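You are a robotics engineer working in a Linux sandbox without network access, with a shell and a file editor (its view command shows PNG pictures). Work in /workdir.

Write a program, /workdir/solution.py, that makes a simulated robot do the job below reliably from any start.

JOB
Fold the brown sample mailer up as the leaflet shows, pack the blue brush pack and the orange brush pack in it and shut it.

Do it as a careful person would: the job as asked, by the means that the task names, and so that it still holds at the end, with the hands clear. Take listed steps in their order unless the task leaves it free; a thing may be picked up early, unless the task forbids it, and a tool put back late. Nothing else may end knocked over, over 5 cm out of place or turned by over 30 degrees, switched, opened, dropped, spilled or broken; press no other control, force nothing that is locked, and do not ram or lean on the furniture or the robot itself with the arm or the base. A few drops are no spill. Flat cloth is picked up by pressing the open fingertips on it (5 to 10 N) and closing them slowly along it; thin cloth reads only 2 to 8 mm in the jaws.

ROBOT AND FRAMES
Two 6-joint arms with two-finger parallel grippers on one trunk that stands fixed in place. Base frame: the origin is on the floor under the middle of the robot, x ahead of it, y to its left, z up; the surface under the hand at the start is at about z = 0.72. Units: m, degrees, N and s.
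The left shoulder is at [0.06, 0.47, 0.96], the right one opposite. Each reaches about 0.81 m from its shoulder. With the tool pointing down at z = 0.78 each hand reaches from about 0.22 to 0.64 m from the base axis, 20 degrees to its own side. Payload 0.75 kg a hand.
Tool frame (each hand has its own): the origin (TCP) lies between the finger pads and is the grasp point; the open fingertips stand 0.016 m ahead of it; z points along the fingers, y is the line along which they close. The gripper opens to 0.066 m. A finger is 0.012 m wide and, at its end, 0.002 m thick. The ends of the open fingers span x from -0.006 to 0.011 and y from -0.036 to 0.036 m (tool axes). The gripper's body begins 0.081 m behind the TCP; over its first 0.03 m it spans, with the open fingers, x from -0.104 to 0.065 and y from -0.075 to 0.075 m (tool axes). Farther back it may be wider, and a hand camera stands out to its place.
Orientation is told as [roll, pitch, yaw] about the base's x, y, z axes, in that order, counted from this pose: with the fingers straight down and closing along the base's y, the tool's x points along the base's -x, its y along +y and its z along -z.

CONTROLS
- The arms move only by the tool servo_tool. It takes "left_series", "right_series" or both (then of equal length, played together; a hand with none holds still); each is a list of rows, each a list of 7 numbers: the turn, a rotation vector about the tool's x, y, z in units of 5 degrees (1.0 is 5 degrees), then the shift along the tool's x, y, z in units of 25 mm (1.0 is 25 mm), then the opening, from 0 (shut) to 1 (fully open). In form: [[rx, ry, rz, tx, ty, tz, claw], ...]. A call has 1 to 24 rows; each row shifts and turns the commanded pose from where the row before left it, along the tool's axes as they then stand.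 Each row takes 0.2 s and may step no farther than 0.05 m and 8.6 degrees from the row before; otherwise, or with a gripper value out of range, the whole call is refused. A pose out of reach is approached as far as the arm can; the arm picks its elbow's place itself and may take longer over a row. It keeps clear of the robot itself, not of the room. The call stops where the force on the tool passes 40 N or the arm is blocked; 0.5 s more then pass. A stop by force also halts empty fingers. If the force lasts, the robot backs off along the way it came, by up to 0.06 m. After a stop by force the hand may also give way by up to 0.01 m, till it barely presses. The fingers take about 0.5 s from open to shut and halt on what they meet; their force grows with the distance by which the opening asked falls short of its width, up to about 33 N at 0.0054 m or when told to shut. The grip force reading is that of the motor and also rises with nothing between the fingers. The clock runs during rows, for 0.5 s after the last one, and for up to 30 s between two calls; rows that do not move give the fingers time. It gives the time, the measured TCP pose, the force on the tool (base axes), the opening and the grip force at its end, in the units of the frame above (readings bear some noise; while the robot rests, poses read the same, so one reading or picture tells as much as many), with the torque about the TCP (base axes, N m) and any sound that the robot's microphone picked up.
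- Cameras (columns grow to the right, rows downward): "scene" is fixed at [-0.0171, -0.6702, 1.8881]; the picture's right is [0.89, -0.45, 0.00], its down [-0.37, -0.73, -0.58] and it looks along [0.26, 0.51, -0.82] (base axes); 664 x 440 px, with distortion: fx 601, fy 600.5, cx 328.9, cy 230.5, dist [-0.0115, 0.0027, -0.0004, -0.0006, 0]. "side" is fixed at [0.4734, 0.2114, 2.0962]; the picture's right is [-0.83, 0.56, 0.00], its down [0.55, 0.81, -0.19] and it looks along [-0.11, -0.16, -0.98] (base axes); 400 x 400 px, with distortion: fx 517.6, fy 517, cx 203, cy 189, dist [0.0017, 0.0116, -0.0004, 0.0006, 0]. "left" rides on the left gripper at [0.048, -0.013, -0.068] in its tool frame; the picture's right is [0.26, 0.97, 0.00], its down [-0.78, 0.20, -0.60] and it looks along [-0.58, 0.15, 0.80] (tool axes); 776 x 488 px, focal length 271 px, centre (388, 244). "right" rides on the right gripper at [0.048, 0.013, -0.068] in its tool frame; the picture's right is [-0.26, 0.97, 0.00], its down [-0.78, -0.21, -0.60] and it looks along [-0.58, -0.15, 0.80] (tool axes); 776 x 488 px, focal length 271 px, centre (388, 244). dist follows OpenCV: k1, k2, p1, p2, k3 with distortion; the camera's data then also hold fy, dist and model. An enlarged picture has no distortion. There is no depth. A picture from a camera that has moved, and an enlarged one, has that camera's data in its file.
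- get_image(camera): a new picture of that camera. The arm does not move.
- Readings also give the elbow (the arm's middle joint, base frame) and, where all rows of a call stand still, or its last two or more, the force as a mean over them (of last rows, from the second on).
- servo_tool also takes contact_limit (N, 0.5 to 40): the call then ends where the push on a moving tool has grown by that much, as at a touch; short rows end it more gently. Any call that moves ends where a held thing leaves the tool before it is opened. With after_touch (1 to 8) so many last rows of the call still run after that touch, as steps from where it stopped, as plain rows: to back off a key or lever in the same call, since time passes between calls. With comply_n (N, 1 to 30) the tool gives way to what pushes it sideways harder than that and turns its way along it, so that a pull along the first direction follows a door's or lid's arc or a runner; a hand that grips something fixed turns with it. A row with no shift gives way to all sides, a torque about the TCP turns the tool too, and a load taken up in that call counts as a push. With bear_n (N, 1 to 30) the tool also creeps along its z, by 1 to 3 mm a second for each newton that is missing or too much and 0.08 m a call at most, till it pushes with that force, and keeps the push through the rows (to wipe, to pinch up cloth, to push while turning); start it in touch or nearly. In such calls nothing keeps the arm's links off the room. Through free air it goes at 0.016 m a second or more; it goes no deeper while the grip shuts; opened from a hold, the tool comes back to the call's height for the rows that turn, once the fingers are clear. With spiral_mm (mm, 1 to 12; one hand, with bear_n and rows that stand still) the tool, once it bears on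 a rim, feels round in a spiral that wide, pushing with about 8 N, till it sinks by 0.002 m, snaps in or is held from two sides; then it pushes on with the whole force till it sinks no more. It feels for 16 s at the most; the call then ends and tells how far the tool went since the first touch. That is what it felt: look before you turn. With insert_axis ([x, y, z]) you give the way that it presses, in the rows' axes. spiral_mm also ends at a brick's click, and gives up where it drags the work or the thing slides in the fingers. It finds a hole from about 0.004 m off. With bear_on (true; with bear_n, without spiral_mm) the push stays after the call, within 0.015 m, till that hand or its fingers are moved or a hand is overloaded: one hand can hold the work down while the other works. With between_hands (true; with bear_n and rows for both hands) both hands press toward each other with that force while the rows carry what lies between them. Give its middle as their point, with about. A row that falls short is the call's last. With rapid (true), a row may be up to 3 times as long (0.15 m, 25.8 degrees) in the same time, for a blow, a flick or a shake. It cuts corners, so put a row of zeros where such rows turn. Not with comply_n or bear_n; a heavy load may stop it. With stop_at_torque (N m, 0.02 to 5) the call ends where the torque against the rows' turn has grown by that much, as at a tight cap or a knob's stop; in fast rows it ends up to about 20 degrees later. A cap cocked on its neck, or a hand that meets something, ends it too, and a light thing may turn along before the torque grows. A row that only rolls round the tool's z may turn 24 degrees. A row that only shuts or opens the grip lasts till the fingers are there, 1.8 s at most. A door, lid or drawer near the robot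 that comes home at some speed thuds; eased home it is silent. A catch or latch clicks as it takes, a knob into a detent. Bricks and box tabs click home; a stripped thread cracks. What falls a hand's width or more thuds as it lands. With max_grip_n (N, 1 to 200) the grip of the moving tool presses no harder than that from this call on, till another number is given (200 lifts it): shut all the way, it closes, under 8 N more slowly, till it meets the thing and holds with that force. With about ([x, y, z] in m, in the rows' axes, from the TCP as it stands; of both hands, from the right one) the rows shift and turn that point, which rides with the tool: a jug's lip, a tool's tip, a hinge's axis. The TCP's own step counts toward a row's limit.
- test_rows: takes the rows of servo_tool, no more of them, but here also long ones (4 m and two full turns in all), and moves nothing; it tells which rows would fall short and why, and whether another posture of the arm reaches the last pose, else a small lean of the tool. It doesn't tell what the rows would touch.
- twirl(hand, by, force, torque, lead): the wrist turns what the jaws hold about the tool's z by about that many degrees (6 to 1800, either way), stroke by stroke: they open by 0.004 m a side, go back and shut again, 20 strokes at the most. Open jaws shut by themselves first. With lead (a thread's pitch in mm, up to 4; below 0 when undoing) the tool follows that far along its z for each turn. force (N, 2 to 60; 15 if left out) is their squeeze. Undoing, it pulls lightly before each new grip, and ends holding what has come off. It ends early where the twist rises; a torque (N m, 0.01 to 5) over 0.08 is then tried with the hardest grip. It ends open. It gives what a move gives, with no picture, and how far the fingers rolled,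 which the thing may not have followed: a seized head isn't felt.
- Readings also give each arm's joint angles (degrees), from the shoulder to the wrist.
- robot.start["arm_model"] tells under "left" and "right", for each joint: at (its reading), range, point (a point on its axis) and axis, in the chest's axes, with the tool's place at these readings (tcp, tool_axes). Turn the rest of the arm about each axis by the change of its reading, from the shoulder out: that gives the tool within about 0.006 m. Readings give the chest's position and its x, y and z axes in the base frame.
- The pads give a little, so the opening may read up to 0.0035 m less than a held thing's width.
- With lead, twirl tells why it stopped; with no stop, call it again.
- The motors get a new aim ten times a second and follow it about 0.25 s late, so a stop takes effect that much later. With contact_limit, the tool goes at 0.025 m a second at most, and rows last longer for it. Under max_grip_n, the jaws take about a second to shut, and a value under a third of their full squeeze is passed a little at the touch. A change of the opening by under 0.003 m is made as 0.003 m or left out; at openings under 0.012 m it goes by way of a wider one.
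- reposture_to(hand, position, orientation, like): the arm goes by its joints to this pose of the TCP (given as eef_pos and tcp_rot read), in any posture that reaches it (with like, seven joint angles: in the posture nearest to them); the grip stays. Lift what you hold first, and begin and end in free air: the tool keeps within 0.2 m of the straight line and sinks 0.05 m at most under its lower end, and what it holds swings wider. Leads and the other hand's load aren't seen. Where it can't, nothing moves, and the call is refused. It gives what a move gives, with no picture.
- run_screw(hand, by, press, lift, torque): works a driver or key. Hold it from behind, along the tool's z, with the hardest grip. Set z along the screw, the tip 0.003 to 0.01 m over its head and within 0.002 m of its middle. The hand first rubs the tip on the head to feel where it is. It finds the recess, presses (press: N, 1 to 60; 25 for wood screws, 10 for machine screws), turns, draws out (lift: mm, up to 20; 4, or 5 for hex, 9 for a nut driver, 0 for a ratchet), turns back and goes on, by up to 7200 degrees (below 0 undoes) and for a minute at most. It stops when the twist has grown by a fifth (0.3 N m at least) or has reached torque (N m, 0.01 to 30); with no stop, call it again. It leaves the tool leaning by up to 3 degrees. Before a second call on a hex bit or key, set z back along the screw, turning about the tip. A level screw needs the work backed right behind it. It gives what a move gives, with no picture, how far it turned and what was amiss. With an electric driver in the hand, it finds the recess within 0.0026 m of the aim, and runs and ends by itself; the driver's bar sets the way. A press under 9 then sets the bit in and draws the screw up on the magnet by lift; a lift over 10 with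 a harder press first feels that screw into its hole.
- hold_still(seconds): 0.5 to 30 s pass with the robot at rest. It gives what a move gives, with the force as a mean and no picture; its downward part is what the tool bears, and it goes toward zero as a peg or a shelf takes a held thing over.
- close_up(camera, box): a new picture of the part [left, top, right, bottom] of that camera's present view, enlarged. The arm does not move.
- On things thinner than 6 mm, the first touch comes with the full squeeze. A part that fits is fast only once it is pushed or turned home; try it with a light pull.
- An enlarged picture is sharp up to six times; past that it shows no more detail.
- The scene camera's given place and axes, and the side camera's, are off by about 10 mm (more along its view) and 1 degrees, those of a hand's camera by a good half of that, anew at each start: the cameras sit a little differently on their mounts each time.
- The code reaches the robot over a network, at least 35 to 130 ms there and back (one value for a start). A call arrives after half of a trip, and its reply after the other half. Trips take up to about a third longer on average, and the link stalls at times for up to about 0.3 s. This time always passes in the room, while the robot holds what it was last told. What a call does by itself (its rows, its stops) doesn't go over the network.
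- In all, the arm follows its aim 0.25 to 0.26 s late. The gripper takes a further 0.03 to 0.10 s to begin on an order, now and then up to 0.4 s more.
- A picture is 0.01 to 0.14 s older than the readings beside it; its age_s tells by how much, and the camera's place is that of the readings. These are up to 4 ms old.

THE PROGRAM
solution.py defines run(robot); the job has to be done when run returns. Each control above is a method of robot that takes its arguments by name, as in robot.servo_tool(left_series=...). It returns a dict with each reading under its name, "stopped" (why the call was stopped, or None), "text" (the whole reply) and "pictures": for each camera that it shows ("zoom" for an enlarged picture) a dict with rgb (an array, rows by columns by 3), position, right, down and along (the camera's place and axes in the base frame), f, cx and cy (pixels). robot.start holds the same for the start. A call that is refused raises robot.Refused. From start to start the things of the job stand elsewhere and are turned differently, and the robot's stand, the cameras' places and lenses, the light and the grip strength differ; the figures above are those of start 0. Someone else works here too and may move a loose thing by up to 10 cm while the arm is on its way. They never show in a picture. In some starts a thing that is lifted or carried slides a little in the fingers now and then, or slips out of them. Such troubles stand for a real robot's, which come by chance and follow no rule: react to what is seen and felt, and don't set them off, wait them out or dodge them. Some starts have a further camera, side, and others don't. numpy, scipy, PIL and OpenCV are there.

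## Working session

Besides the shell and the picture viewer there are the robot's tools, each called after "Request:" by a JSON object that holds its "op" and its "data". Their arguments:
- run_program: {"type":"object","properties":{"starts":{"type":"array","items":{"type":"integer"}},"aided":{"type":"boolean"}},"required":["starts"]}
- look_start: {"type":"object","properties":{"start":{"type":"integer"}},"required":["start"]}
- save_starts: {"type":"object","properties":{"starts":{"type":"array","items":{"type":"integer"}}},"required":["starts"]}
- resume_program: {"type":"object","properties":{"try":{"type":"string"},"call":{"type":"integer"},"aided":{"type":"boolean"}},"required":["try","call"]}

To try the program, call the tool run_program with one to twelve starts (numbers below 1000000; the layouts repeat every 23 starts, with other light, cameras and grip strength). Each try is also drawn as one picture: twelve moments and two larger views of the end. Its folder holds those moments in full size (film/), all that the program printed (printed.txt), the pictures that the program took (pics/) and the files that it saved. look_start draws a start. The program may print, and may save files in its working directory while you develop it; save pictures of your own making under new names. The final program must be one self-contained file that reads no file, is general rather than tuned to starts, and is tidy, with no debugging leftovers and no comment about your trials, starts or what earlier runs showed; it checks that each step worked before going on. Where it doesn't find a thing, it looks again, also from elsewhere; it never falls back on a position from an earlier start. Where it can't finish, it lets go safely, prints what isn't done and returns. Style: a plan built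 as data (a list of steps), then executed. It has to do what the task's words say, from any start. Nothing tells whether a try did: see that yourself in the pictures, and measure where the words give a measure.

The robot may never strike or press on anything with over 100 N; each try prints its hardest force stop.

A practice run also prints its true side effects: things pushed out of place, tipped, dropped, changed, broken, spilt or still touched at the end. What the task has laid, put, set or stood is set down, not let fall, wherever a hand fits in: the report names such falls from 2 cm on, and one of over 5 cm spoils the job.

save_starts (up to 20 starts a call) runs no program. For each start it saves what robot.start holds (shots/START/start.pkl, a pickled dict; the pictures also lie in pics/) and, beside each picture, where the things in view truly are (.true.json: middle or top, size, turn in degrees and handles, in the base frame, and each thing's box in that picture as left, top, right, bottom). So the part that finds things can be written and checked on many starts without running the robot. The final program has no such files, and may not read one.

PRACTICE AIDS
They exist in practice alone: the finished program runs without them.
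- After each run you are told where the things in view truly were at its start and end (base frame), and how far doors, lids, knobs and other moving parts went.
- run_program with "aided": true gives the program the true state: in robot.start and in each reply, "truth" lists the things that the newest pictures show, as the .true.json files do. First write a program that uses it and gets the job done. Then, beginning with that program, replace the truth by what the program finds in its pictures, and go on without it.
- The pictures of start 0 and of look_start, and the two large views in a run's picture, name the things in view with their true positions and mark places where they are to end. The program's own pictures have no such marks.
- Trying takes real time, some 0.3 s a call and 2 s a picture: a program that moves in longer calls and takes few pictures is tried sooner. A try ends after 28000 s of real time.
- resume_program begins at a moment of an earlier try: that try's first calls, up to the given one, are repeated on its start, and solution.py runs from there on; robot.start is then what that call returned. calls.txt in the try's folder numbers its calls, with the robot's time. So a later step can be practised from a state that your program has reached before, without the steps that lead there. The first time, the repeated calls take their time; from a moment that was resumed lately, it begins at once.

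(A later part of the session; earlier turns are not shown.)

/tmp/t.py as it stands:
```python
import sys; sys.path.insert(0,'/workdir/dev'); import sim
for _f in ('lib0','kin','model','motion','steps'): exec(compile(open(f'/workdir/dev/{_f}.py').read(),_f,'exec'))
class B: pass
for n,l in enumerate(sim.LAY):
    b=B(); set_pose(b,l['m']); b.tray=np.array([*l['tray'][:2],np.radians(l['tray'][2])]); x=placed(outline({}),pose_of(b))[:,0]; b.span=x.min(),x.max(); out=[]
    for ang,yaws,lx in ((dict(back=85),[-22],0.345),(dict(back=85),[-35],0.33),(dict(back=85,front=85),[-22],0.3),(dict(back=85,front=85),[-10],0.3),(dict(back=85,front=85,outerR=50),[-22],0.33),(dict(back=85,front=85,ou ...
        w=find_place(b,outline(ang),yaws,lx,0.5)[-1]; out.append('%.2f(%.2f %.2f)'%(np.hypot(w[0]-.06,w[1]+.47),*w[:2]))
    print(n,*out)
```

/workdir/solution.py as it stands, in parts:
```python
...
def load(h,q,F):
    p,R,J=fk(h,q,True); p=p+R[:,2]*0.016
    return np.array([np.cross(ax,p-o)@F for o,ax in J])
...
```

```bash
cd /workdir; cat runs/041_start12/printed.txt; cat runs/041_start5/printed.txt; ls runs/041_start12; head -60 runs/038_start12/printed.txt
```

```text
== 0 survey 0.0 0
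== 1 drag 2.9 5
dragged [ 0.35   0.15  -8.001] l[  1 122   4] F[-7 -2 11] w0 r[   6 -216    1] F[3 2 1] w0  |m [19 -7] 17 t0 
== 2 front_wall 23.2 17
   steer 6 False [25, 21, 22, 19, 16, 11] (2,-180,90) (22,0,90)
pressed [ 3.  -1.   3.6] [-58.   -0.9   0.7] l[-79  -1   2] F[ 2 -5 14] w61  |m [0 0] 0 t0 
bite [ 0.9 -0.5  3.7] [-54.    0.2   1. ] l[-78   0   2] F[ 2 -1 11] w55  |m [-2  1] 0 t0 
rolled [-19.5   5.4  13.9] [-19.5   5.4  13.9] l[-71   5  14] F[-1  2  2] w0 front=8 |m [-7  5] 0 t0 
let go l[-56   6  49] F[-1  0 -2] w66  |m [-7  5] 0 t0 
Traceback (most recent call last):
  File "solution.py", line 568, in run
    st=STEPS[i]; print('==',i,st[0].__name__,*st[1:],b.last['clock'],r.n); st[0](b,*st[1:])
                                                                           ~~~~~^^^^^^^^^^^
  File "solution.py", line 468, in front_wall
    lever(b,h,'front',(-51.5,0),(-1,0),53.5); b.move(step=0.02,ang=6,**{h:[b.tip((-87,Y,55),(-0.1,0,1),(0,1,0),66)]}); b.look(); assert b.ang['front']>12; hold(b,14,right=b.tip((22,-55,9),(-0.12,-0.6,0.79),(0.6,1,0))); stand_up(b,h,(-51.5,Y),(-1,0),62.4,(0,1,0))
                                                                                                                                        ^^^^^^^^^^^^^^^^^
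AssertionError

fail l[-80  39  57] F[ 2 -4 -2] w66 r[ -66 -192   74] F[ 2  0 -1] w0  |m [0 0] 0 t0 
== 0 survey 0.0 0
== 1 drag 2.7 5
dragged [  0.33    0.19  -28.002] l[  8 120   4] F[-4 -2  8] w0 r[  32 -134    3] F[  4 -10  10] w0  |m [ 6 -8] 6 t0 
== 2 front_wall 21.9 18
   steer 94 False [25, 21, 20, 17, 14, 10] (2,-180,90) (23,21,93)
pressed [ 2.9 -0.3  4.4] [-57.2  -0.3   1.8] l[-79   0   3] F[-1  0 13] w60  |m [ 1 -1] 0 t0 
bite [ 1.9 -0.5  4.2] [-55.9  -1.1   1.8] l[-78  -1   3] F[ 2  0 11] w58  |m [ 0 -1] 0 t0 
rolled [-18.9   2.   18.2] [-18.9   2.   18.2] l[-70   2  18] F[-2  0  2] w0  |m [-8  0] 0 t0 
let go l[-53   6  52] F[ 0  0 -2] w66  |m [-8  0] 0 t0 
Traceback (most recent call last):
  File "solution.py", line 568, in run
    st=STEPS[i]; print('==',i,st[0].__name__,*st[1:],b.last['clock'],r.n); st[0](b,*st[1:])
                                                                           ~~~~~^^^^^^^^^^^
  File "solution.py", line 468, in front_wall
    lever(b,h,'front',(-51.5,0),(-1,0),53.5); b.move(step=0.02,ang=6,**{h:[b.tip((-87,Y,55),(-0.1,0,1),(0,1,0),66)]}); b.look(); assert b.ang['front']>12; hold(b,14,right=b.tip((22,-55,9),(-0.12,-0.6,0.79),(0.6,1,0))); stand_up(b,h,(-51.5,Y),(-1,0),62.4,(0,1,0))
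                                                                                                                                        ^^^^^^^^^^^^^^^^^
AssertionError

fail l[-77  46  56] F[ 3  0 -1] w66 r[  12 -120   77] F[ 0  1 -1] w0  |m [0 0] 0 t0 
calls.txt
film
film.png
pics
printed.txt
solution.py
st1.pkl
st2.pkl
v01_s0_scene.pkl
v01_s0_scene.png
v02_s0_left.pkl
v02_s0_left.png
v03_s0_right.pkl
v03_s0_right.png
v04_s1_scene.pkl
v04_s1_scene.png
v05_s1_left.pkl
v05_s1_left.png
v06_s1_right.pkl
v06_s1_right.png
v07_fail_scene.pkl
v07_fail_scene.png
== 2 front_wall 23.2 12
pressed [ 3.1 -0.6  3.8] [-57.9  -0.8   1.1] l[-79  -1   2] F[ 0 -1 13] w61  |m [0 0] 0 t0 
bite [ 1.7 -0.2  4. ] [-53.3  -0.1   1.5] l[-77   0   3] F[ 3 -2 16] w55  |m [-1  0] 0 t0 
  ! stopped in row 7 (left hand): the held thing left the tool; the commanded pose is now the measured one
rolled [-17.8   4.4  16.1] [-17.8   4.4  16.1] l[-69   4  16] F[-3  2  2] w0 front=19 |m [-6  3] -1 t0 
let go l[-51   0  60] F[0 0 0] w66  |m [-6  3] -1 t0 
under l[-87  45  12] F[0 1 2] w66  |m [2 3] 0 t0 
pinched l[-55  45  46] F[2 0 0] w2 front=79 |m [3 3] -1 t0 
carried to [ 0.335  0.18  -2.   ] l[-54  42  47] F[ 3 -3  1] w2 front=80 |m [ 4 -1] -2 t0 
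over l[-16  43  33] F[-2  0  9] w2 front=139 fearL=-5 fearR=-5 |m [-1  4] -1 t0 
off l[-55  45  47] F[ 3 -1 -1] w40 front=81 fearL=-1 fearR=-1 |m [-1  2] -1 t0 
== 3 back_wall 96.2 42
pressed [ 0.5 -2.4  4.2] [ 0.7 53.1  1.6] l[ 81 115   3] F[ 0 -1 15] w56  |m [1 1] 0 t0 
bite [-0.4 -1.7  4.2] [-0.6 46.6  1.8] l[ 80 112   3] F[-1 -2 14] w48  |m [1 1] 0 t0 
rolled [0.9 0.5 5.4] [ 0.8 29.9 38.3] l[ 81 105  22] F[-2  2 11] w44 bearL=52 |m [1 1] 0 t0 
let go l[80 86 57] F[-1  2 -1] w66 bearL=23 |m [1 1] 0 t0 
before l[ 98 136  34] F[ 1 -1  1] w66  |m [0 0] 0 t0 
ear gripped l[97 97 16] F[-3  0  2] w2 bearL=46 |m [0 0] 0 t0 
roll l[ 41 105  52] F[-1 -3  6] w6 back=88 bearL=0 outerR=-2 |m [-8  1] 2 t0 
rest l[ 69 104  45] F[ 2  0 -1] w40 back=43 bearL=16 outerR=-1 |m [-5  1] 1 t0 
wall gripped l[90 81 40] F[-3  2  4] w2 back=42 bearL=2 |m [0 0] 0 t0 
roll l[26 81 50] F[1 0 4] w2 back=121 bearL=0 |m [1 0] 0 t0 
open l[ 3 85 39] F[1 0 1] w50 back=120 bearL=3 |m [-2  0] 1 t0 
push l[-2 85 25] F[1 1 9] w50 back=136 bearL=-1 bearR=-2 |m [-2  0] 1 t0 
pressed l[-4 85 23] F[ 5  1 12] w50 front=79 back=140 bearL=-9 bearR=-8 |m [-2 -1] 1 t0 
  ! stopped in row 1 (left hand): the held thing left the tool; the commanded pose is now the measured one
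off l[39 85 51] F[-3  0  1] w50 back=82 bearL=-2 bearR=-1 |m [-10  -1] 3 t0 
done l[ 57 157 174] F[ 1  0 -2] w50  |m [-10  -1] 3 t0 
== 4 to_place3 213.0 90
front gripped l[-59  46  45] F[-1  2  1] w2 front=78 back=81 |m [0 0] 0 t0 
carried to [0.34 0.12 0.  ] l[-55  47  45] F[-1  3  2] w2 front=88 back=79 |m [-3  1] 0 t0 
== 5 ear right back 235.7 101
   steer 20 False [15, 16, 17, 18, 18, 17, 16, 14, 9, 7, 12, 15, 17, 17] (48,-94,-151) (48,-94,-167) (48,-94,179) (48,-94,-167) (48,-94,179)
start r[  76 -119   45] F[-2 -3  1] w0  |m [ 0 -1] 0 t0 
ear in r[ 74 -74  51] F[  6 -22   7] w0 back=105 lid=-8 outerL=2 bearR=26 wingR=20 outerR=-5 topR=4 |m [11 15] 10 t1 
ear done r[  22 -144  128] F[ 2  2 -1] w0 front=90 back=82 lid=-1 outerL=1 bearR=10 wingR=6 outerR=-2 topR=1 |m [-7  1] -2 t0 
== 6 ear right front 269.7 111
   steer 17 True [15, 15, 15, 15, 19, 20, 21, 20, 13, 9, 17, 21, 20, 20] (56,-72,156) (56,-72,156) (48,-78,-176) (48,-78,169) (48,-78,-176)
start r[ -65 -130   21] F[-1 -2  2] w0 outerR=0 |m [ 1 -1] 0 t0 
ear in r[-24 -62  23] F[-1 -4  3] w0 front=88 fearR=156 |m [5 0] 2 t0 
ear done r[  -8 -149  108] F[ 1  1 -3] w0 fearR=91 |m [5 0] 2 t0 
== 7 swap right 301.5 121
front gripped r[-58 -45  45] F[ 0 -3  2] w2 front=81 back=81 |m [0 1] 0 t0 
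== 8 ear left back 324.6 132
   steer 13 False [14, 16, 17, 17, 16, 16, 16, 14, 12, 9, 14, 15, 21, 19] (48,63,129) (48,78,148) (48,94,-179) (48,110,-160) (48,110,-160)
start l[ 69 128  20] F[2 0 1] w0 front=88 back=79 |m [ 0 -1] 0 t0 
ear in l[23 62 21] F[-2  2  2] w0 back=75 bearL=137 |m [ 0 -1] 0 t0 
ear done l[  4 146 107] F[ 1  0 -2] w0 bearL=79 |m [ 0 -1] 0 t0 
== 9 ear left front 352.7 140
   steer 16 True [19, 27, 23, 24, 26, 23, 14, 12, 14, 9, 15, 13, 19, 26] (48,78,-32) (48,94,-50) (48,94,-77) (56,86,-70) (48,94,-77)
start l[-68 130  20] F[-2  0  2] w0  |m [0 0] 0 t0 
ear in l[-29  61  22] F[-1  1  2] w0 fearL=146 |m [1 0] -1 t0 
ear done l[-18 149 110] F[ 3 -1 -1] w0 fearL=84 |m [1 0] -1 t0 
```

View /workdir/start0/pics/000_scene.png

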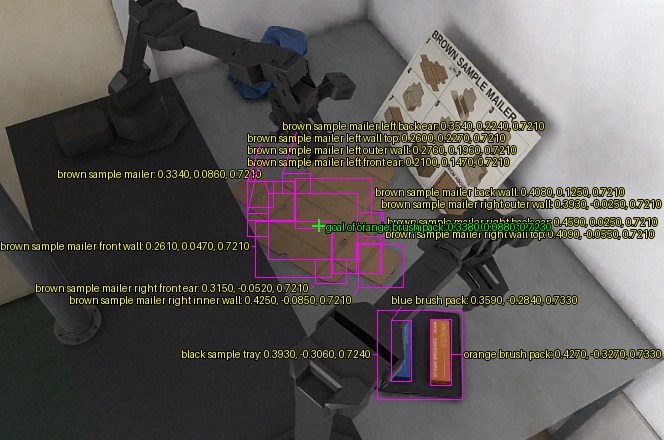

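```bash
cd /workdir/dev; for f in e1 e2 e3 e4 e5 e6 e7 e8; do echo "### $f"; cut -c1-220 $f.py; done | head -150; ls ../runs | head -30 | tr '\n' ' '
```

```text
### e1
def run(robot):
    b=Bot(robot); log=[]
    def snap(tag,cams=('left',)):
        for c in cams:
            r=robot.get_image(camera=c); log.append(dict(tag=tag,cam=c,pic=r['pictures'][c],last={k:v for k,v in b.last.items() if k not in('pictures',)},cmd=dict(b.cmd),truth=r.get('truth')))
    r=b.go(left=[(None,None)]); print(r['text']); print(r.keys(), r['pictures'].keys())
    for i in range(3):
        b.go(left=[(None,None)]); print(b.err('left'))
    m=[t for t in robot.start['truth'] if t['name']=='brown sample mailer'][0]
    c=np.array(m['centre']); yaw=m['yaw']+90
    for dz,dx,pit,rol in ((0.25,0.0,0,0),(0.15,-0.04,0,0),(0.15,0.05,0,0),(0.08,0.0,0,0),(0.12,0,-25,0),(0.12,0,20,0),(0.12,0,0,30),(0.12,0,0,-30)):
        R=rpy2R([rol,pit,yaw]); p=c+[dx,0,dz]
        b.go(left=[(p,R)]); print(b.err('left'),b.last['left_joint angles'],b.last['clock'])
        b.go(left=[(None,None)]*3); print('   ',b.err('left'))
        snap('a')
    b.go(left=[(c+[0,0,0.15],rpy2R([0,0,yaw]),0)]); print(b.err('left'),b.last['left_grip_width']); snap('shut',('left','scene'))
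    pickle.dump(log,open('log.pkl','wb'))
### e2
def run(robot):
    b=Bot(robot); log=[]
    def snap(tag,c='left',box=None):
        r=robot.get_image(camera=c) if box is None else robot.close_up(camera=c,box=box)
        log.append(dict(tag=tag,cam=c,pic=r['pictures'][c if box is None else 'zoom'],last={k:v for k,v in b.last.items() if k not in('pictures',)},cmd=dict(b.cmd),truth=r.get('truth')))
    m=[t for t in robot.start['truth'] if t['name']=='brown sample mailer'][0]
    c=np.array(m['centre']); yaw=m['yaw']+90
    b.go(left=[(c+[0.06,0,0.26],rpy2R([0,12,yaw]))]); b.go(left=[(None,None)]*2); snap('all')
    for box in ([120,0,400,176],[380,40,660,216],[280,150,540,314]): snap('z',box=box)
    b.go(left=[(c+[0.16,0,0.14],rpy2R([0,15,yaw]))]); b.go(left=[(None,None)]*2); snap('lid')
    # right hand as the model
    P=np.array([0.38,-0.08,0.90])
    b.go(left=[([0.36,0.20,1.0],None)])
    b.go(left=[([0.33,0.13,0.90],rpy2R([-75,0,0]))],right=[(P,rpy2R([0,0,0]),0.5)]); b.go(left=[(None,None)]*2); snap('g0')
    for y in (45,90,-90):
        b.go(right=[(P,rpy2R([0,0,y]),0.5)]); b.go(left=[(None,None)]*2); snap('g'); print(b.err('right'))
        if y==90: snap('gz',box=[300,20,560,184])
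    b.go(right=[(P,rpy2R([0,0,-90]),0)]); b.go(left=[(None,None)]*2); snap('g'); snap('s','scene')
    pickle.dump(log,open('log.pkl','wb'))
### e3
def run(robot):
    b=Bot(robot); log=[]
    pic=robot.start['pictures']['side']
    P=np.array([0.50,0.16,1.05]); v=unit(P-pic['position'])
    z=unit(np.array([0.8,-0.6,0])-v*np.dot([0.8,-0.6,0],v))
    def snap(tag):
        b.go(left=[(None,None)]*2); print(b.err('left'))
        for half,back in ((0.13,0.08),(0.065,0.035)):
            r=zoom_at(robot,'side',P-z*back,half); log.append(dict(tag=tag,pic=r['pictures']['zoom'],pose=b.pose('left'),w=b.last['left_grip_width']))
    b.go(left=[(P,frame(z,np.cross(z,v)*-1 if np.cross(z,v)[1]<0 else np.cross(z,v)))]); snap('open')
    b.go(left=[(None,None,0)]*3); snap('shut')
    b.go(left=[(P,frame(z,v),0)]); snap('side')
    pickle.dump(log,open('log.pkl','wb'))
### e4
def run(robot):
    b=Dev(robot); b.mframe()
    Rr=b.O(tilt(65,45),(0,1,0)); Rl=b.O(tilt(-90,52),(0,1,0))
    b.go(right=[b.tip((0,-40,150),Rr,0),b.tip((0,-40,30),Rr,0)],left=[b.tip((0,245,150),Rl,1,1),b.tip((0,245,30),Rl,1,1)])
    for z in (10,0,-5,-10,-15):
        b.go(right=[b.tip((0,-40,z),Rr,0)],left=[b.tip((0,245,max(z,-10)),Rl,1,1)]); print(z,b.tipnow('right'),b.last['right_wrist_force'],b.tipnow('left',1),b.last['left_wrist_force'])
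    b.shot('down',half=0.3); b.shot('down','left')
    for y in (230,220,210,200):
        b.mv('left',b.tip((0,y,-10),Rl,1,1),step=0.005); print(y,b.tipnow('left',1),b.last['left_wrist_force']); b.shot('in','left')
    for a in (20,40,60,80,100,120):
        r=100; P=(0,93+r*np.cos(np.radians(a)),r*np.sin(np.radians(a)))
        b.mv('left',b.tip(P,Rl,1,1),step=0.01); print(a,b.tipnow('left',1),b.last['left_wrist_force']); b.shot('up',half=0.25)
    b.mv('left',b.tip((0,200,150),Rl,1,1),step=0.01); b.shot('rel',half=0.25)
    robot.hold_still(seconds=10); b.shot('rel',half=0.25)
### e5
def run(robot):
    b=Dev(robot); b.mframe()
    Rr=b.O(tilt(80,35),(0,1,0)); Rl=b.O(tilt(-90,52),(0,1,0))
    b.go(right=[b.tip((0,-40,150),Rr,0),b.tip((0,-40,30),Rr,0)],left=[b.tip((0,245,150),Rl,1,1),b.tip((0,245,30),Rl,1,1)])
    print(b.last['text'])
    print(robot.test_rows(left_series=[[0,0,0,0,0,4,1]])['text'])
### e6
def run(robot):
    b=Dev(robot); b.mframe(); rng=np.random.default_rng(1); log=[]
    def probe(h,wps):
        sv=(b.cmd[h],b.claw[h]); rows=b.rows(h,wps,step=4,ang=360); b.cmd[h],b.claw[h]=sv
        print(robot.test_rows(**{h+'_series':[[float(x) for x in r] for r in rows]})['text'][:200])
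    V=rpy2R([0,0,0])
    for y in (0.0,0.2):
        probe('left',[([0.3,y,1.0],V),([0.1,y,1.0],V),([0.1,y,0.7],V)])
        probe('left',[([0.35,y,1.0],V),([0.35,y,0.76],V),([0.05,y,0.76],V)])
        probe('left',[([0.35,y,1.0],V),([0.35,y,0.83],V),([0.05,y,0.83],V)])
    for h,o in (('left','right'),('right','left')):
        sg=1 if o=='left' else -1
        b.mv(o,([0.36,0.42*sg,1.0],V,1))
        k=0
        while k<26:
            az=rng.uniform(-180,180); t=rng.uniform(0,58); R=frame(tilt(az,t),ex([0,0,np.radians(rng.uniform(-100,100))])@[0,1,0])
            p=b.W(rng.uniform(-60,80),rng.uniform(-120,120),rng.uniform(100,170)); q=ik(h,p,R)
            if q is None or not(45<q[2]<150 and abs(q[3])<110 and 20<q[4]<110 and abs(q[5])<140 and q[1]<66): continue
            if (p-0.2*R[:,2])[0]<0.27: continue
            cam=p+R@[0.048,0,-0.068]; d=R.T@unit(b.W(20,0,0)-cam)
            if d@unit([-0.3,0,1])<0.85: continue
            k+=1
            try: r=robot.reposture_to(hand=h,position=p.tolist(),orientation=R2rpy(R).tolist(),like=[*q[:2],0,*q[2:]]); b.last=r; odd(r); b.cmd[h]=(p,R)
            except robot.Refused as e: print('ref',e); continue
            if k<4: print(b.err(h),r['clock']); b.mv(h,(None,None)); print('  ',b.err(h))
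            pic=robot.get_image(camera=h)['pictures'][h]
            log.append(dict(h=h,pic=pic,last={k:v for k,v in b.last.items() if k not in('pictures','truth')},cmd=b.cmd[h]))
        b.mv(h,(b.W(0,0,220),None)); b.mv(h,(None,V))
    pickle.dump((log,robot.start['arm_model']),open('log.pkl','wb'))
### e7
def run(robot):
    b=Dev(robot); b.mframe(); rng=np.random.default_rng(2); log=[]; V=rpy2R([0,0,0])
    P0={'left':np.array([0.36,0.30,0.9]),'right':np.array([0.36,-0.22,0.9])}
    for h in P0:
        q=ik(h,P0[h],V); b.last=robot.reposture_to(hand=h,position=P0[h].tolist(),orientation=[0,0,0],like=[*q[:2],0,*q[2:]]); b.cmd[h]=(P0[h],V)
    for k in range(24):
        w={}
        for h in P0:
            while True:
                R=frame(tilt(rng.uniform(-90,90),rng.uniform(0,35)),ex([0,0,np.radians(rng.uniform(-40,40))])@[0,1,0]); p=P0[h]+rng.uniform(-1,1,3)*[0.07,0.12,0.06]+[0.03,0,0]; q=ik(h,p,R)
                if q is not None and 45<q[2]<150 and 25<q[4]<105 and (p-0.2*R[:,2])[0]>0.24: break
            w[h]=[(p,R)]
        prev=dict(b.cmd); b.go(**w); r1=b.last; b.go(left=[(None,None)]*4); r2=b.last
        for h in P0: log.append((h,prev[h],b.cmd[h],[(np.array(r[h+'_eef_pos']),rpy2R(r[h+'_tcp_rot']),r[h+'_wrist_force'],r[h+'_wrist_torque']) for r in (r1,r2)]))
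    pickle.dump(log,open('log.pkl','wb'))
    # side view of the left fingers
    b.go(left=[([0.42,0.12,0.86],rpy2R([0,0,0]),0)],right=[([0.40,-0.06,0.88],rpy2R([65,0,0]))]); b.go(left=[(None,None)]*5)
    pic=robot.get_image(camera='right')['pictures']['right']; pickle.dump((pic,b.pose('left'),b.pose('right')),open('side.pkl','wb'))
### e8
def run(robot):
    b=Rig(robot); b.mframe(); b.verbose=True
    for h in b.arm: b.arm[h].cal=np.array(CALS[5,h])
    Rr=b.O(tilt(80,40),(0,1,0)); Rl=b.O(tilt(-90,52),(0,1,0))
    b.sync('left',*b.tip((0,245,120),Rl,1,1)[:2]); b.sync('right',*b.tip((0,-40,120),Rr,0)[:2])
    b.move(right=[b.tip((0,-40,12),Rr,0)],left=[b.tip((0,235,10),Rl,1,1)]); print(b.miss('left'),b.miss('right')); b.settle('left','right')
    for z in (4,0,-3,-6,-9):
        b.move(right=[b.tip((0,-40,z),Rr,0)],left=[b.tip((0,235,max(z,-3)),Rl,1,1)]); print(z,b.st('right'),b.st('left',1))
    b.shot('down',half=0.3); b.shot('down','left')
    for y in (225,220,215,205,195):
        b.move(left=[b.tip((0,y,-3),Rl,1,1)],step=0.005); print(y,b.st('left',1)); b.shot('in','left')
    for a in (20,40,60,80,100,120):
        r=100; P=(0,93+r*np.cos(np.radians(a)),r*np.sin(np.radians(a)))
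        b.move(left=[b.tip(P,Rl,1,1)],step=0.01); print(np.round(P),b.st('left',1)); b.shot('up',half=0.25)
    b.move(left=[b.tip((0,200,150),Rl,1,1)],step=0.01); b.shot('rel',half=0.25)
    robot.hold_still(seconds=10); b.shot('rel',half=0.25)
002_start0 003_start0 004_start14 005_start14 006_start0 007_start0 008_start0 009_start10 010_start12 010_start5 011_start5 012_start5 013_start12 014_start12 015_start12 015_start5 016_start12 017_start12 018_start12 019_start12 020_start12 021_start12 022_start12 023_start12 024_start12 025_start12 026_start12 027_start12 028_start12 029_start12 
```

```bash
cd /workdir; ls runs/038_start12 runs/040_start12 | head -80 | tr '\n' ' '; cat dev/mont.py; python3 dev/mont.py 2 776 runs/041_start5/v01_s0_scene.png runs/041_start5/v02_s0_left.png runs/041_start5/v05_s1_left.png runs/041_start5/v03_s0_right.png
```

```text
runs/038_start12: calls.txt film film.png pics printed.txt solution.py st10.pkl st3.pkl st4.pkl st5.pkl st6.pkl st7.pkl st8.pkl st9.pkl v01_s2.jpg v02_s3.jpg v03_s4.jpg v04_s5.jpg v05_s6.jpg v06_s7.jpg v07_s8.jpg v08_s9.jpg  runs/040_start12: calls.txt film film.png pics printed.txt solution.py st10.pkl st11.pkl st12.pkl st13.pkl st5.pkl st6.pkl st7.pkl st8.pkl st9.pkl v03_s9.jpg v04_rolled.jpg v05_s10.jpg v06_s11.jpg v07_rolled.jpg v08_s12.jpg import sys,glob
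from PIL import Image, ImageDraw
import numpy as np
def mont(files,out,cols=3,w=520):
    ims=[]
    for f in files:
        im=Image.open(f).convert('RGB'); h=int(w*488/776); s=min(w/im.width,h/im.height)
        c=Image.new('RGB',(w,h)); c.paste(im.resize((int(im.width*s),int(im.height*s)),Image.LANCZOS),(0,0)); ImageDraw.Draw(c).text((3,3),f.split('/')[-1],fill=(255,255,0)); ims.append(np.asarray(c))
    while len(ims)%cols: ims.append(ims[0]*0)
    Image.fromarray(np.vstack([np.hstack(ims[i:i+cols]) for i in range(0,len(ims),cols)])).save(out)
if __name__=='__main__':
    mont(sys.argv[3:],'/workdir/pics/m.png',int(sys.argv[1]),int(sys.argv[2]))
```

View /workdir/pics/m.png

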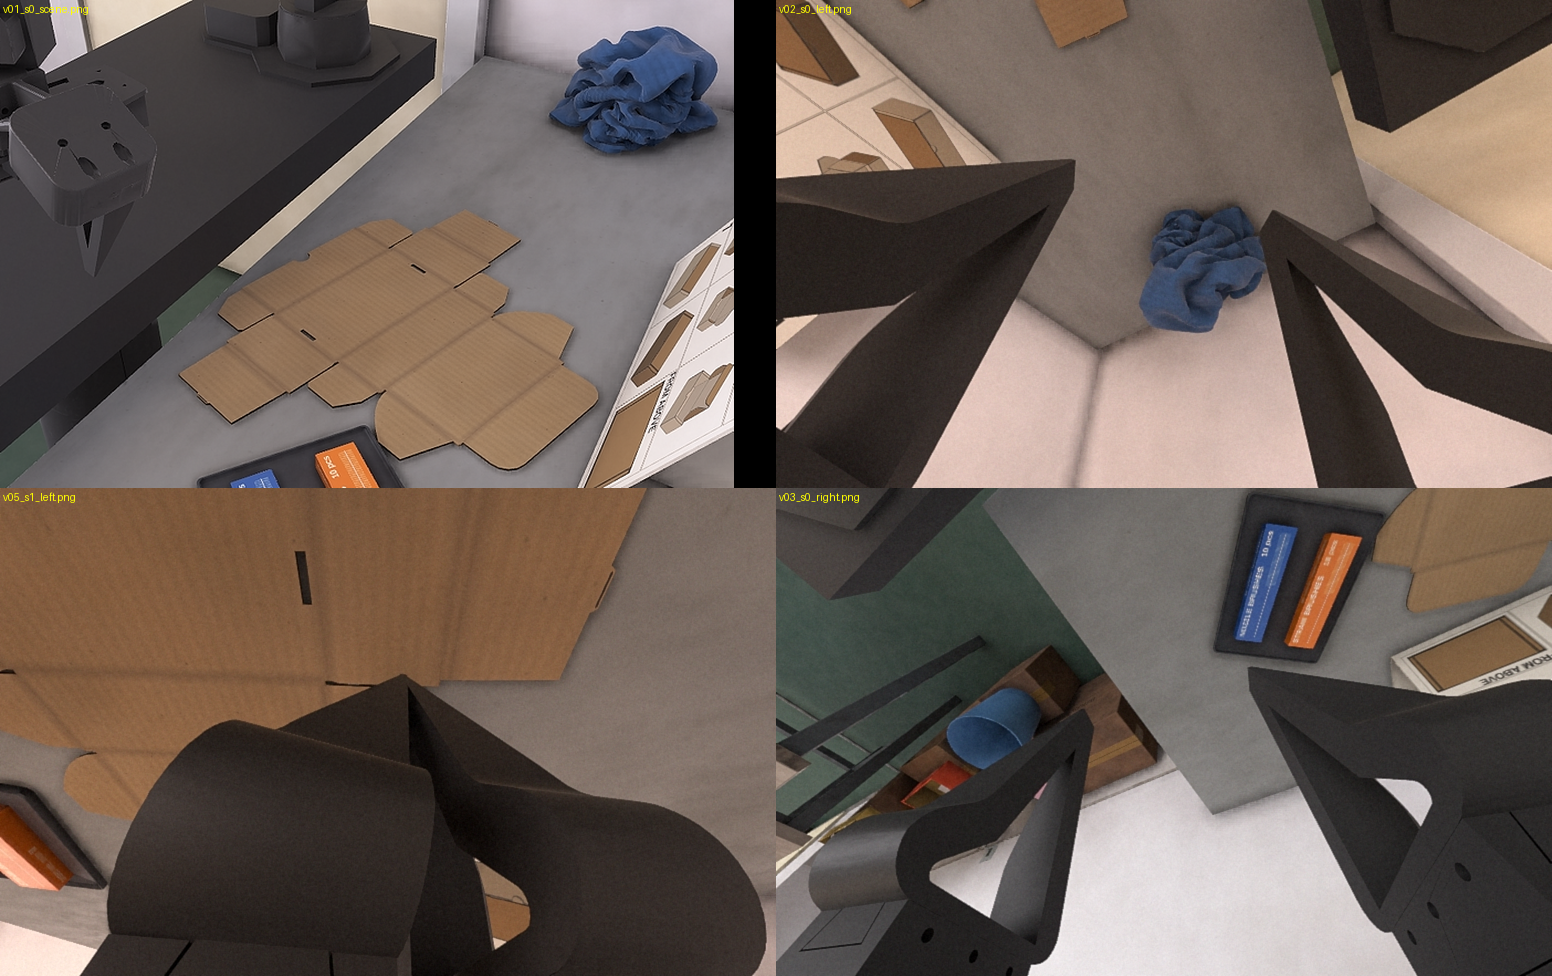

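```bash
cd /workdir; ls shots/3 shots/3/pics; python3 dev/mont.py 4 480 $(for i in $(seq 0 19); do ls shots/$i/pics/*scene.png; done); cat dev/t2.py dev/t.py | cut -c1-240
```

```text
shots/3:
pics
start.pkl

shots/3/pics:
000_left.json
000_left.png
000_left.true.json
000_right.json
000_right.png
000_right.true.json
000_scene.json
000_scene.png
000_scene.true.json
000_side.json
000_side.png
000_side.true.json
for f in ('lib0','kin','model','flatfit'): exec(open(f'/workdir/dev/{f}.py').read())
out,MT=pickle.load(open('cal.pkl','rb'))
for mode in ('off','off+flex','off+flex+lash','all'):
  print(mode)
  for (s,h),O in out.items():
    for o in O: o['tau']=gravity(h,o['q']); o['L']=np.linalg.cholesky(np.linalg.inv(o['cov']*0.5+np.diag([0.001]*3+[0.0003]*3)**2)).T
    def pred(x,o):
        dq=x[:6].copy()
        if 'flex' in mode or mode=='all': dq+=x[12:18]*o['tau']
        if 'lash' in mode or mode=='all': dq+=x[18:24]*np.tanh(o['tau']/0.03)
        p,R=fk(h,o['q']+dq)
        if mode=='all': p=p+x[24:27]; 
        return R@ex(x[6:9])@MT[h][1],p+R@(MT[h][0]+x[9:12])
    def err(x,o):
        Rc,pc=pred(x,o); return np.r_[rv(Rc@o['Rc'].T),pc-o['pc']]
    f=lambda x:np.r_[np.concatenate([o['L']@err(x,o) for o in O]),x[:6]/3,x[6:9]/0.01,x[9:12]/0.005,x[12:18]/3,x[18:24]/1,x[24:]/0.005]
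    r=least_squares(f,np.zeros(27),loss='cauchy',f_scale=2,x_scale=[1]*6+[.01]*3+[.003]*3+[1]*12+[.003]*3); x=r.x
    E=np.array([err(x,o) for o in O])
    print(s,h,'deg',np.degrees(np.median(abs(E[:,:3]),0)).round(2),'mm',(np.median(abs(E[:,3:]),0)*1000).round(1),'off',x[:6].round(2),'mount',np.degrees(x[6:9]).round(1),(x[9:12]*1000).round(1))
    if mode!='off': print('      flex',x[12:18].round(2),'lash',x[18:24].round(2),x[24:].round(4))
for f in ('lib0','kin'): exec(open(f'/workdir/dev/{f}.py').read())
from scipy.optimize import least_squares
np.set_printoptions(precision=3,suppress=True,linewidth=200)
L=pickle.load(open('/workdir/runs/011_start5/log.pkl','rb'))
for hh in ('left','right'):
    S=[];qp=None
    for h,prev,cmd,rs in L:
        if h!=hh: continue
        path=np.array([ik(h,cmd[0]*u+prev[0]*(1-u),prev[1]@ex(u*rv(prev[1].T@cmd[1]))) for u in np.linspace(0,1,15)]); G=np.array([gravity(h,q) for q in path])
        if qp is not None: S.append((qp,path,G,ik(h,*rs[0][:2])))
        qp=ik(h,*rs[1][:2])
    for j in range(6):
        def f(x):
            r=[]
            for q0,path,G,q1 in S:
                q=q0[j]
                for qc,g in zip(path[1:,j],G[1:,j]):
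                    m=qc+x[0]*g+x[1]; w=abs(x[2]+x[3]*abs(g)); q=np.clip(q,m-w,m+w)
                r.append(q-q1[j])
            return np.r_[r,x[0]*.1,x[3]*.3]
        r=least_squares(f,[0.1,0,0.4,0],loss='soft_l1',f_scale=0.2); print(hh,j,r.x,r.fun[:-2].std().round(2))
```

View /workdir/pics/m.png

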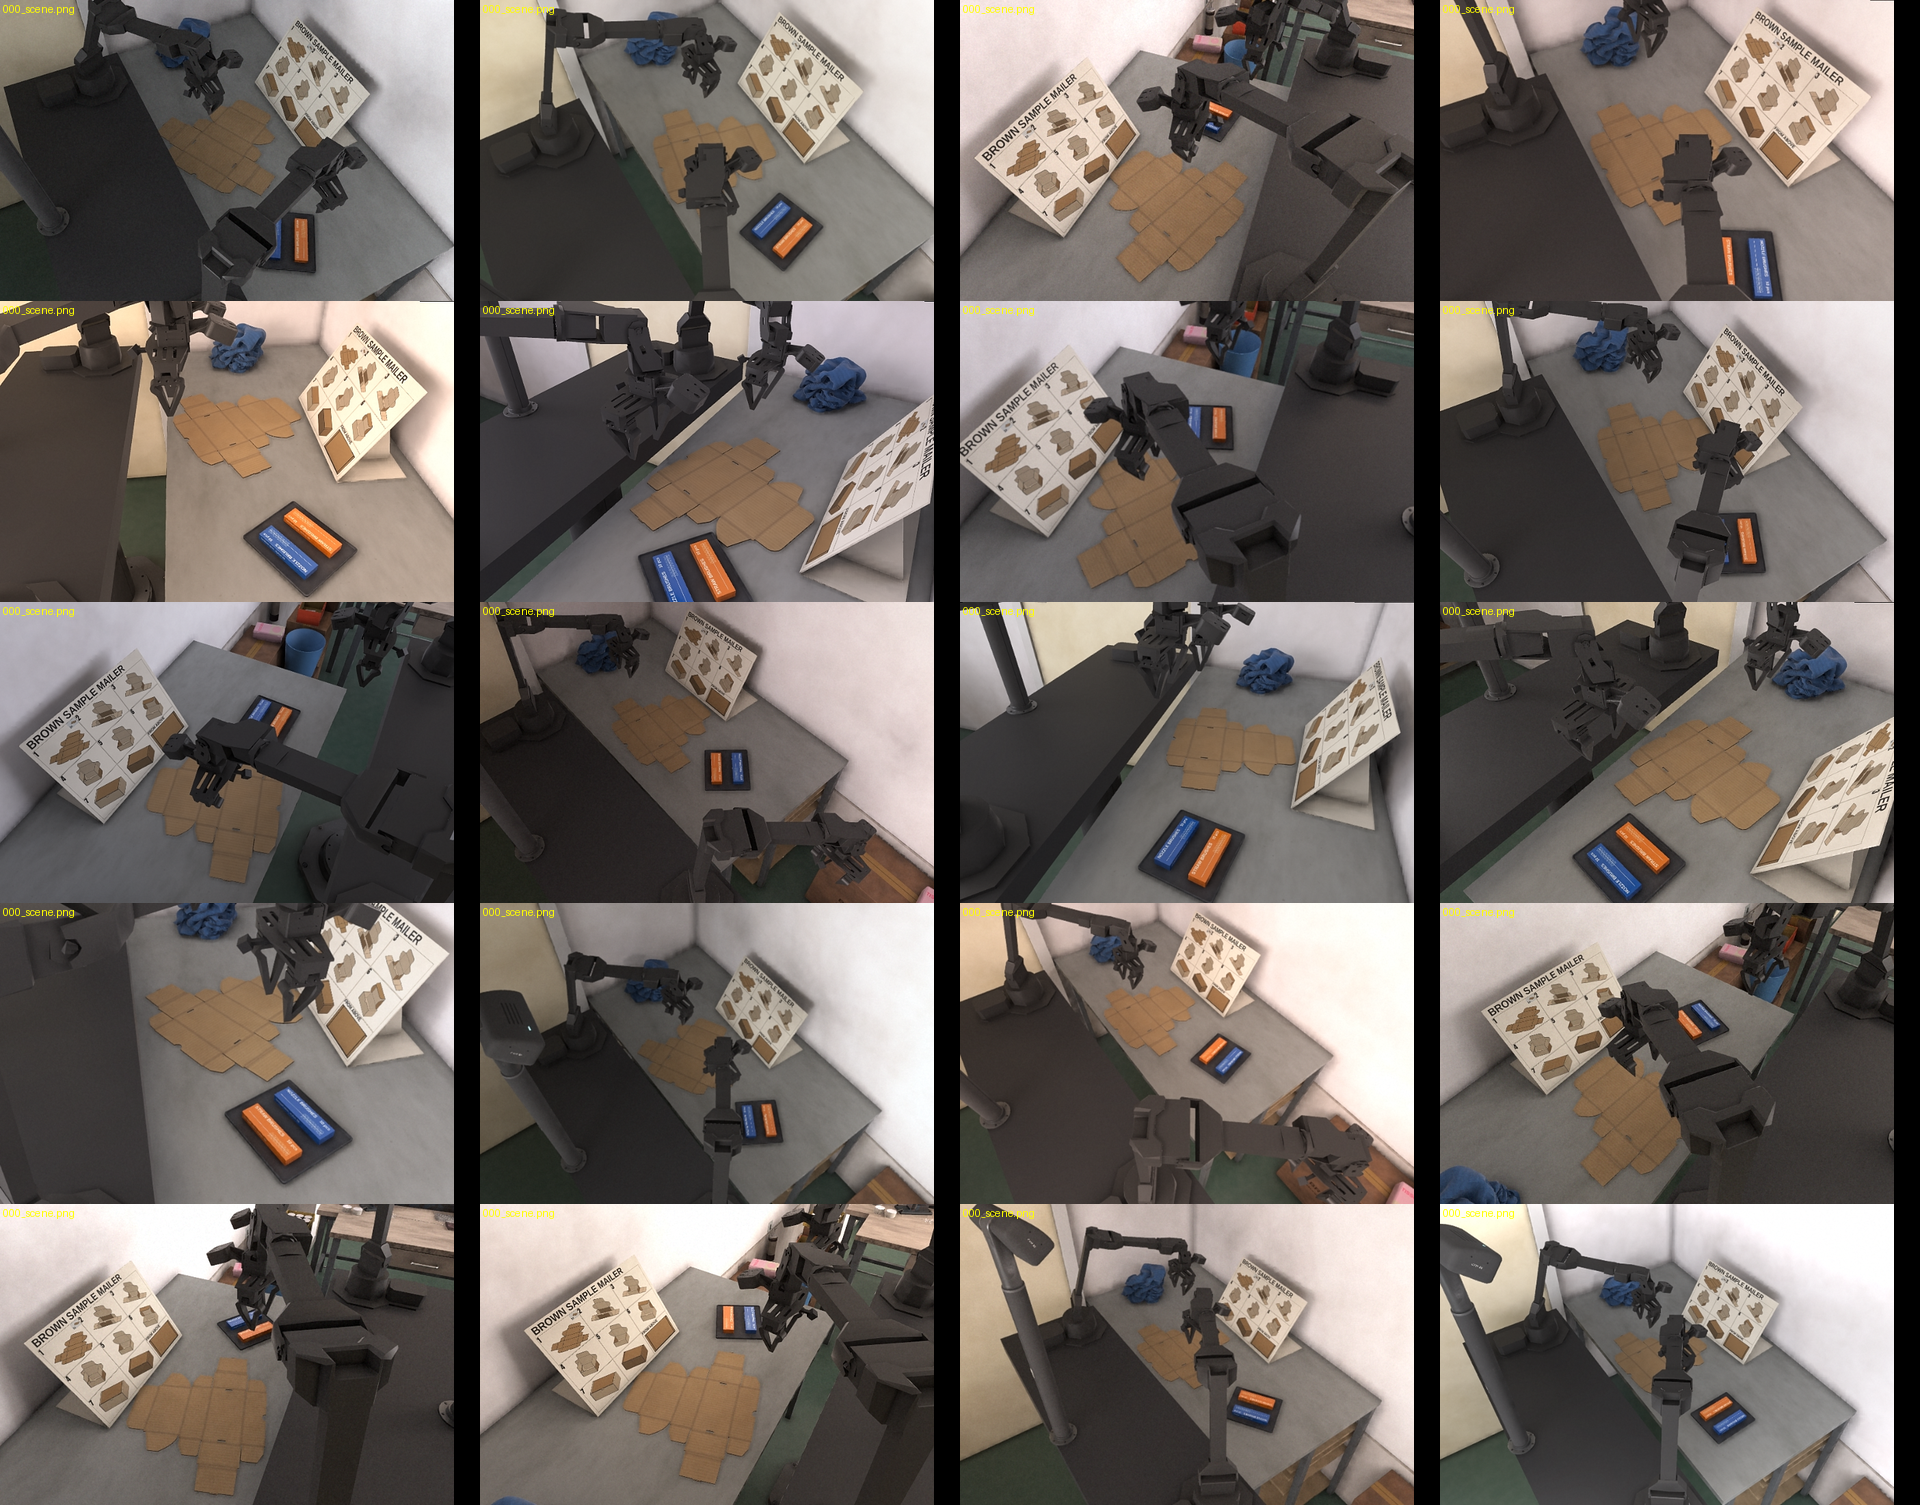

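```bash
cd /workdir; ls runs/041_start12/pics; head -30 runs/041_start12/calls.txt | cut -c1-200; ls -l --time-style=full-iso runs/041_start12/{solution.py,printed.txt} runs/041_start5/{solution.py,printed.txt} runs/040_start12/{solution.py,printed.txt}; python3 -c "
import pickle;s=pickle.load(open('shots/3/start.pkl','rb'));print(s.keys());print({k:v for k,v in s['pictures']['scene'].items() if k!='rgb'});print({k:v for k,v in s['pictures']['left'].items() if k!='rgb'})
import json;print(json.dumps(json.load(open('shots/3/pics/000_scene.true.json')))[:1500])"; cat dev/cals.py | cut -c1-900
```

```text
000_left.json
000_left.png
000_right.json
000_right.png
000_scene.json
000_scene.png
000_side.json
000_side.png
003_zoom.json
003_zoom.png
004_left.json
004_left.png
005_right.json
005_right.png
018_zoom.json
018_zoom.png
019_left.json
019_left.png
020_right.json
020_right.png
036_zoom.json
036_zoom.png
1 1.8 s reposture_to
2 2.9 s reposture_to
3 3.0 s close_up
4 3.3 s get_image
5 3.7 s get_image
6 7.7 s servo_tool
7 9.7 s servo_tool
8 11.2 s servo_tool
9 12.4 s servo_tool
10 13.7 s servo_tool
11 16.7 s servo_tool
12 18.0 s servo_tool
13 21.5 s servo_tool
14 23.2 s servo_tool
15 23.3 s close_up
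16 23.6 s get_image
17 24.0 s get_image
18 29.8 s servo_tool
19 31.0 s servo_tool
20 32.9 s servo_tool
21 34.5 s servo_tool
22 35.8 s servo_tool
23 41.8 s servo_tool
24 47.4 s servo_tool
25 48.6 s servo_tool
26 51.3 s servo_tool
27 54.1 s servo_tool
28 54.3 s close_up
-rw-r--r-- 1 agent agent  4801 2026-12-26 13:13:26.498992957 +0000 runs/040_start12/printed.txt
-rw-r--r-- 1 agent agent 50921 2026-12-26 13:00:13.488724116 +0000 runs/040_start12/solution.py
-rw-r--r-- 1 agent agent  1395 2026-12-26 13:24:23.283020660 +0000 runs/041_start12/printed.txt
-rw-r--r-- 1 agent agent 40747 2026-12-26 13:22:29.473280406 +0000 runs/041_start12/solution.py
-rw-r--r-- 1 agent agent  1400 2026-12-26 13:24:11.411020159 +0000 runs/041_start5/printed.txt
-rw-r--r-- 1 agent agent 40747 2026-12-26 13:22:29.728086858 +0000 runs/041_start5/solution.py
dict_keys(['stopped', 'text', 'clock', 'left_eef_pos', 'left_tcp_rot', 'left_wrist_force', 'left_wrist_torque', 'left_grip_width', 'left_gripper_force', 'left_joint angles', 'left_elbow', 'right_eef_pos', 'right_tcp_rot', 'right_wrist_force', 'right_wrist_torque', 'right_grip_width', 'right_gripper_force', 'right_joint angles', 'right_elbow', 'chest position', 'chest axes', 'pictures', 'arm_model'])
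{'position': array([ 0.0792, -0.3124,  1.5498]), 'right': array([ 0.8795, -0.4758,  0.    ]), 'down': array([-0.3846, -0.7108, -0.5889]), 'along': array([ 0.2802,  0.518 , -0.8082]), 'f': 536.4, 'cx': 328.9, 'cy': 230.5, 'fy': 535.9, 'dist': array([-0.0115,  0.0027, -0.0004, -0.0006,  0.    ]), 'model': 'radial', 'age_s': 0.025}
{'position': array([0.3296, 0.2979, 1.1266]), 'right': array([-0.2562,  0.9666,  0.0074]), 'down': array([0.7823, 0.2028, 0.5888]), 'along': array([ 0.5677,  0.1568, -0.8082]), 'f': 271.1, 'cx': 388.0, 'cy': 244.0, 'age_s': 0.051}
{"time_s": 0.0, "things": [{"name": "brown sample mailer", "centre": [0.324, 0.267, 0.721], "size": [0.186, 0.103, 0.003], "yaw": -90.0, "tilt": 0, "foot_top_z": [0.72, 0.723], "box": [251, 188, 327, 275]}, {"name": "blue brush pack", "centre": [0.422, -0.158, 0.733], "size": [0.135, 0.038, 0.018], "yaw": -120.0, "tilt": 0, "foot_top_z": [0.724, 0.742], "box": [449, 348, 486, 436]}, {"name": "brown sample mailer inside", "top": [0.328, 0.267, 0.723], "size": [0.142, 0.076], "yaw": -90.0}, {"name": "orange brush pack", "centre": [0.352, -0.118, 0.733], "size": [0.135, 0.038, 0.018], "yaw": -120.0, "tilt": 0, "foot_top_z": [0.724, 0.742], "box": [413, 347, 431, 416]}, {"name": "brown sample mailer right inner wall", "centre": [0.326, 0.073, 0.721], "handles": [[0.326, 0.049, 0.721]], "moves": "turns", "axis": [-1.0, -0.01, 0.0], "pivot": [0.326, 0.104, 0.721], "now": -0.0, "shut_open": [90.0, 0.0], "box": [310, 295, 352, 330]}, {"name": "black sample tray", "centre": [0.387, -0.138, 0.724], "size": [0.17, 0.19, 0.008], "yaw": 150.0, "tilt": 0, "foot_top_z": [0.72, 0.728], "box": [411, 335, 504, 456]}, {"name": "brown sample mailer right wall top", "centre": [0.326, 0.107, 0.721], "moves": "turns", "axis": [-1.0, -0.01, 0.0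], "pivot": [0.325, 0.11, 0.721], "now": -0.0, "shut_open": [90.0, 0.0], "box": [308, 293, 328, 303]}, {"name": "brown sample mailer right outer wall", "centre": [0.325, 0.142, 0.721], "moves": "turns", "axis": [-1.0, -0.01, 0.0], "pivot": [0.325, 0.173, 0.721
CALS={(12, 'left'): [0.64291, -0.44892, 0.71352, -0.03708, -1.92841, 3.8656, 0.00476, -0.00387, -0.00184, 0.00107, 0.00089, 0.00836], (12, 'right'): [-0.45535, -0.17394, 0.36214, 1.06087, 0.12699, -4.70003, 0.00423, -0.00906, -0.00199, -0.00729, -0.00011, -0.00015], (5, 'left'): [-1.65361, -0.60588, 0.71905, 4.22791, 0.03518, -1.44491, 0.00488, -0.00478, 0.00103, -0.00382, -0.0012, 0.00452], (5, 'right'): [0.03326, -0.1796, 0.1668, 0.66021, -0.24314, -0.78544, -0.00452, 0.00409, -0.00042, 0.01063, 0.00093, -0.01477]}
```

```bash
cd /workdir; python3 dev/mont.py 2 776 runs/040_start12/v04_rolled.jpg runs/040_start12/v07_rolled.jpg runs/038_start12/v08_s9.jpg runs/038_start12/v03_s4.jpg
```

```text
(no output)
```

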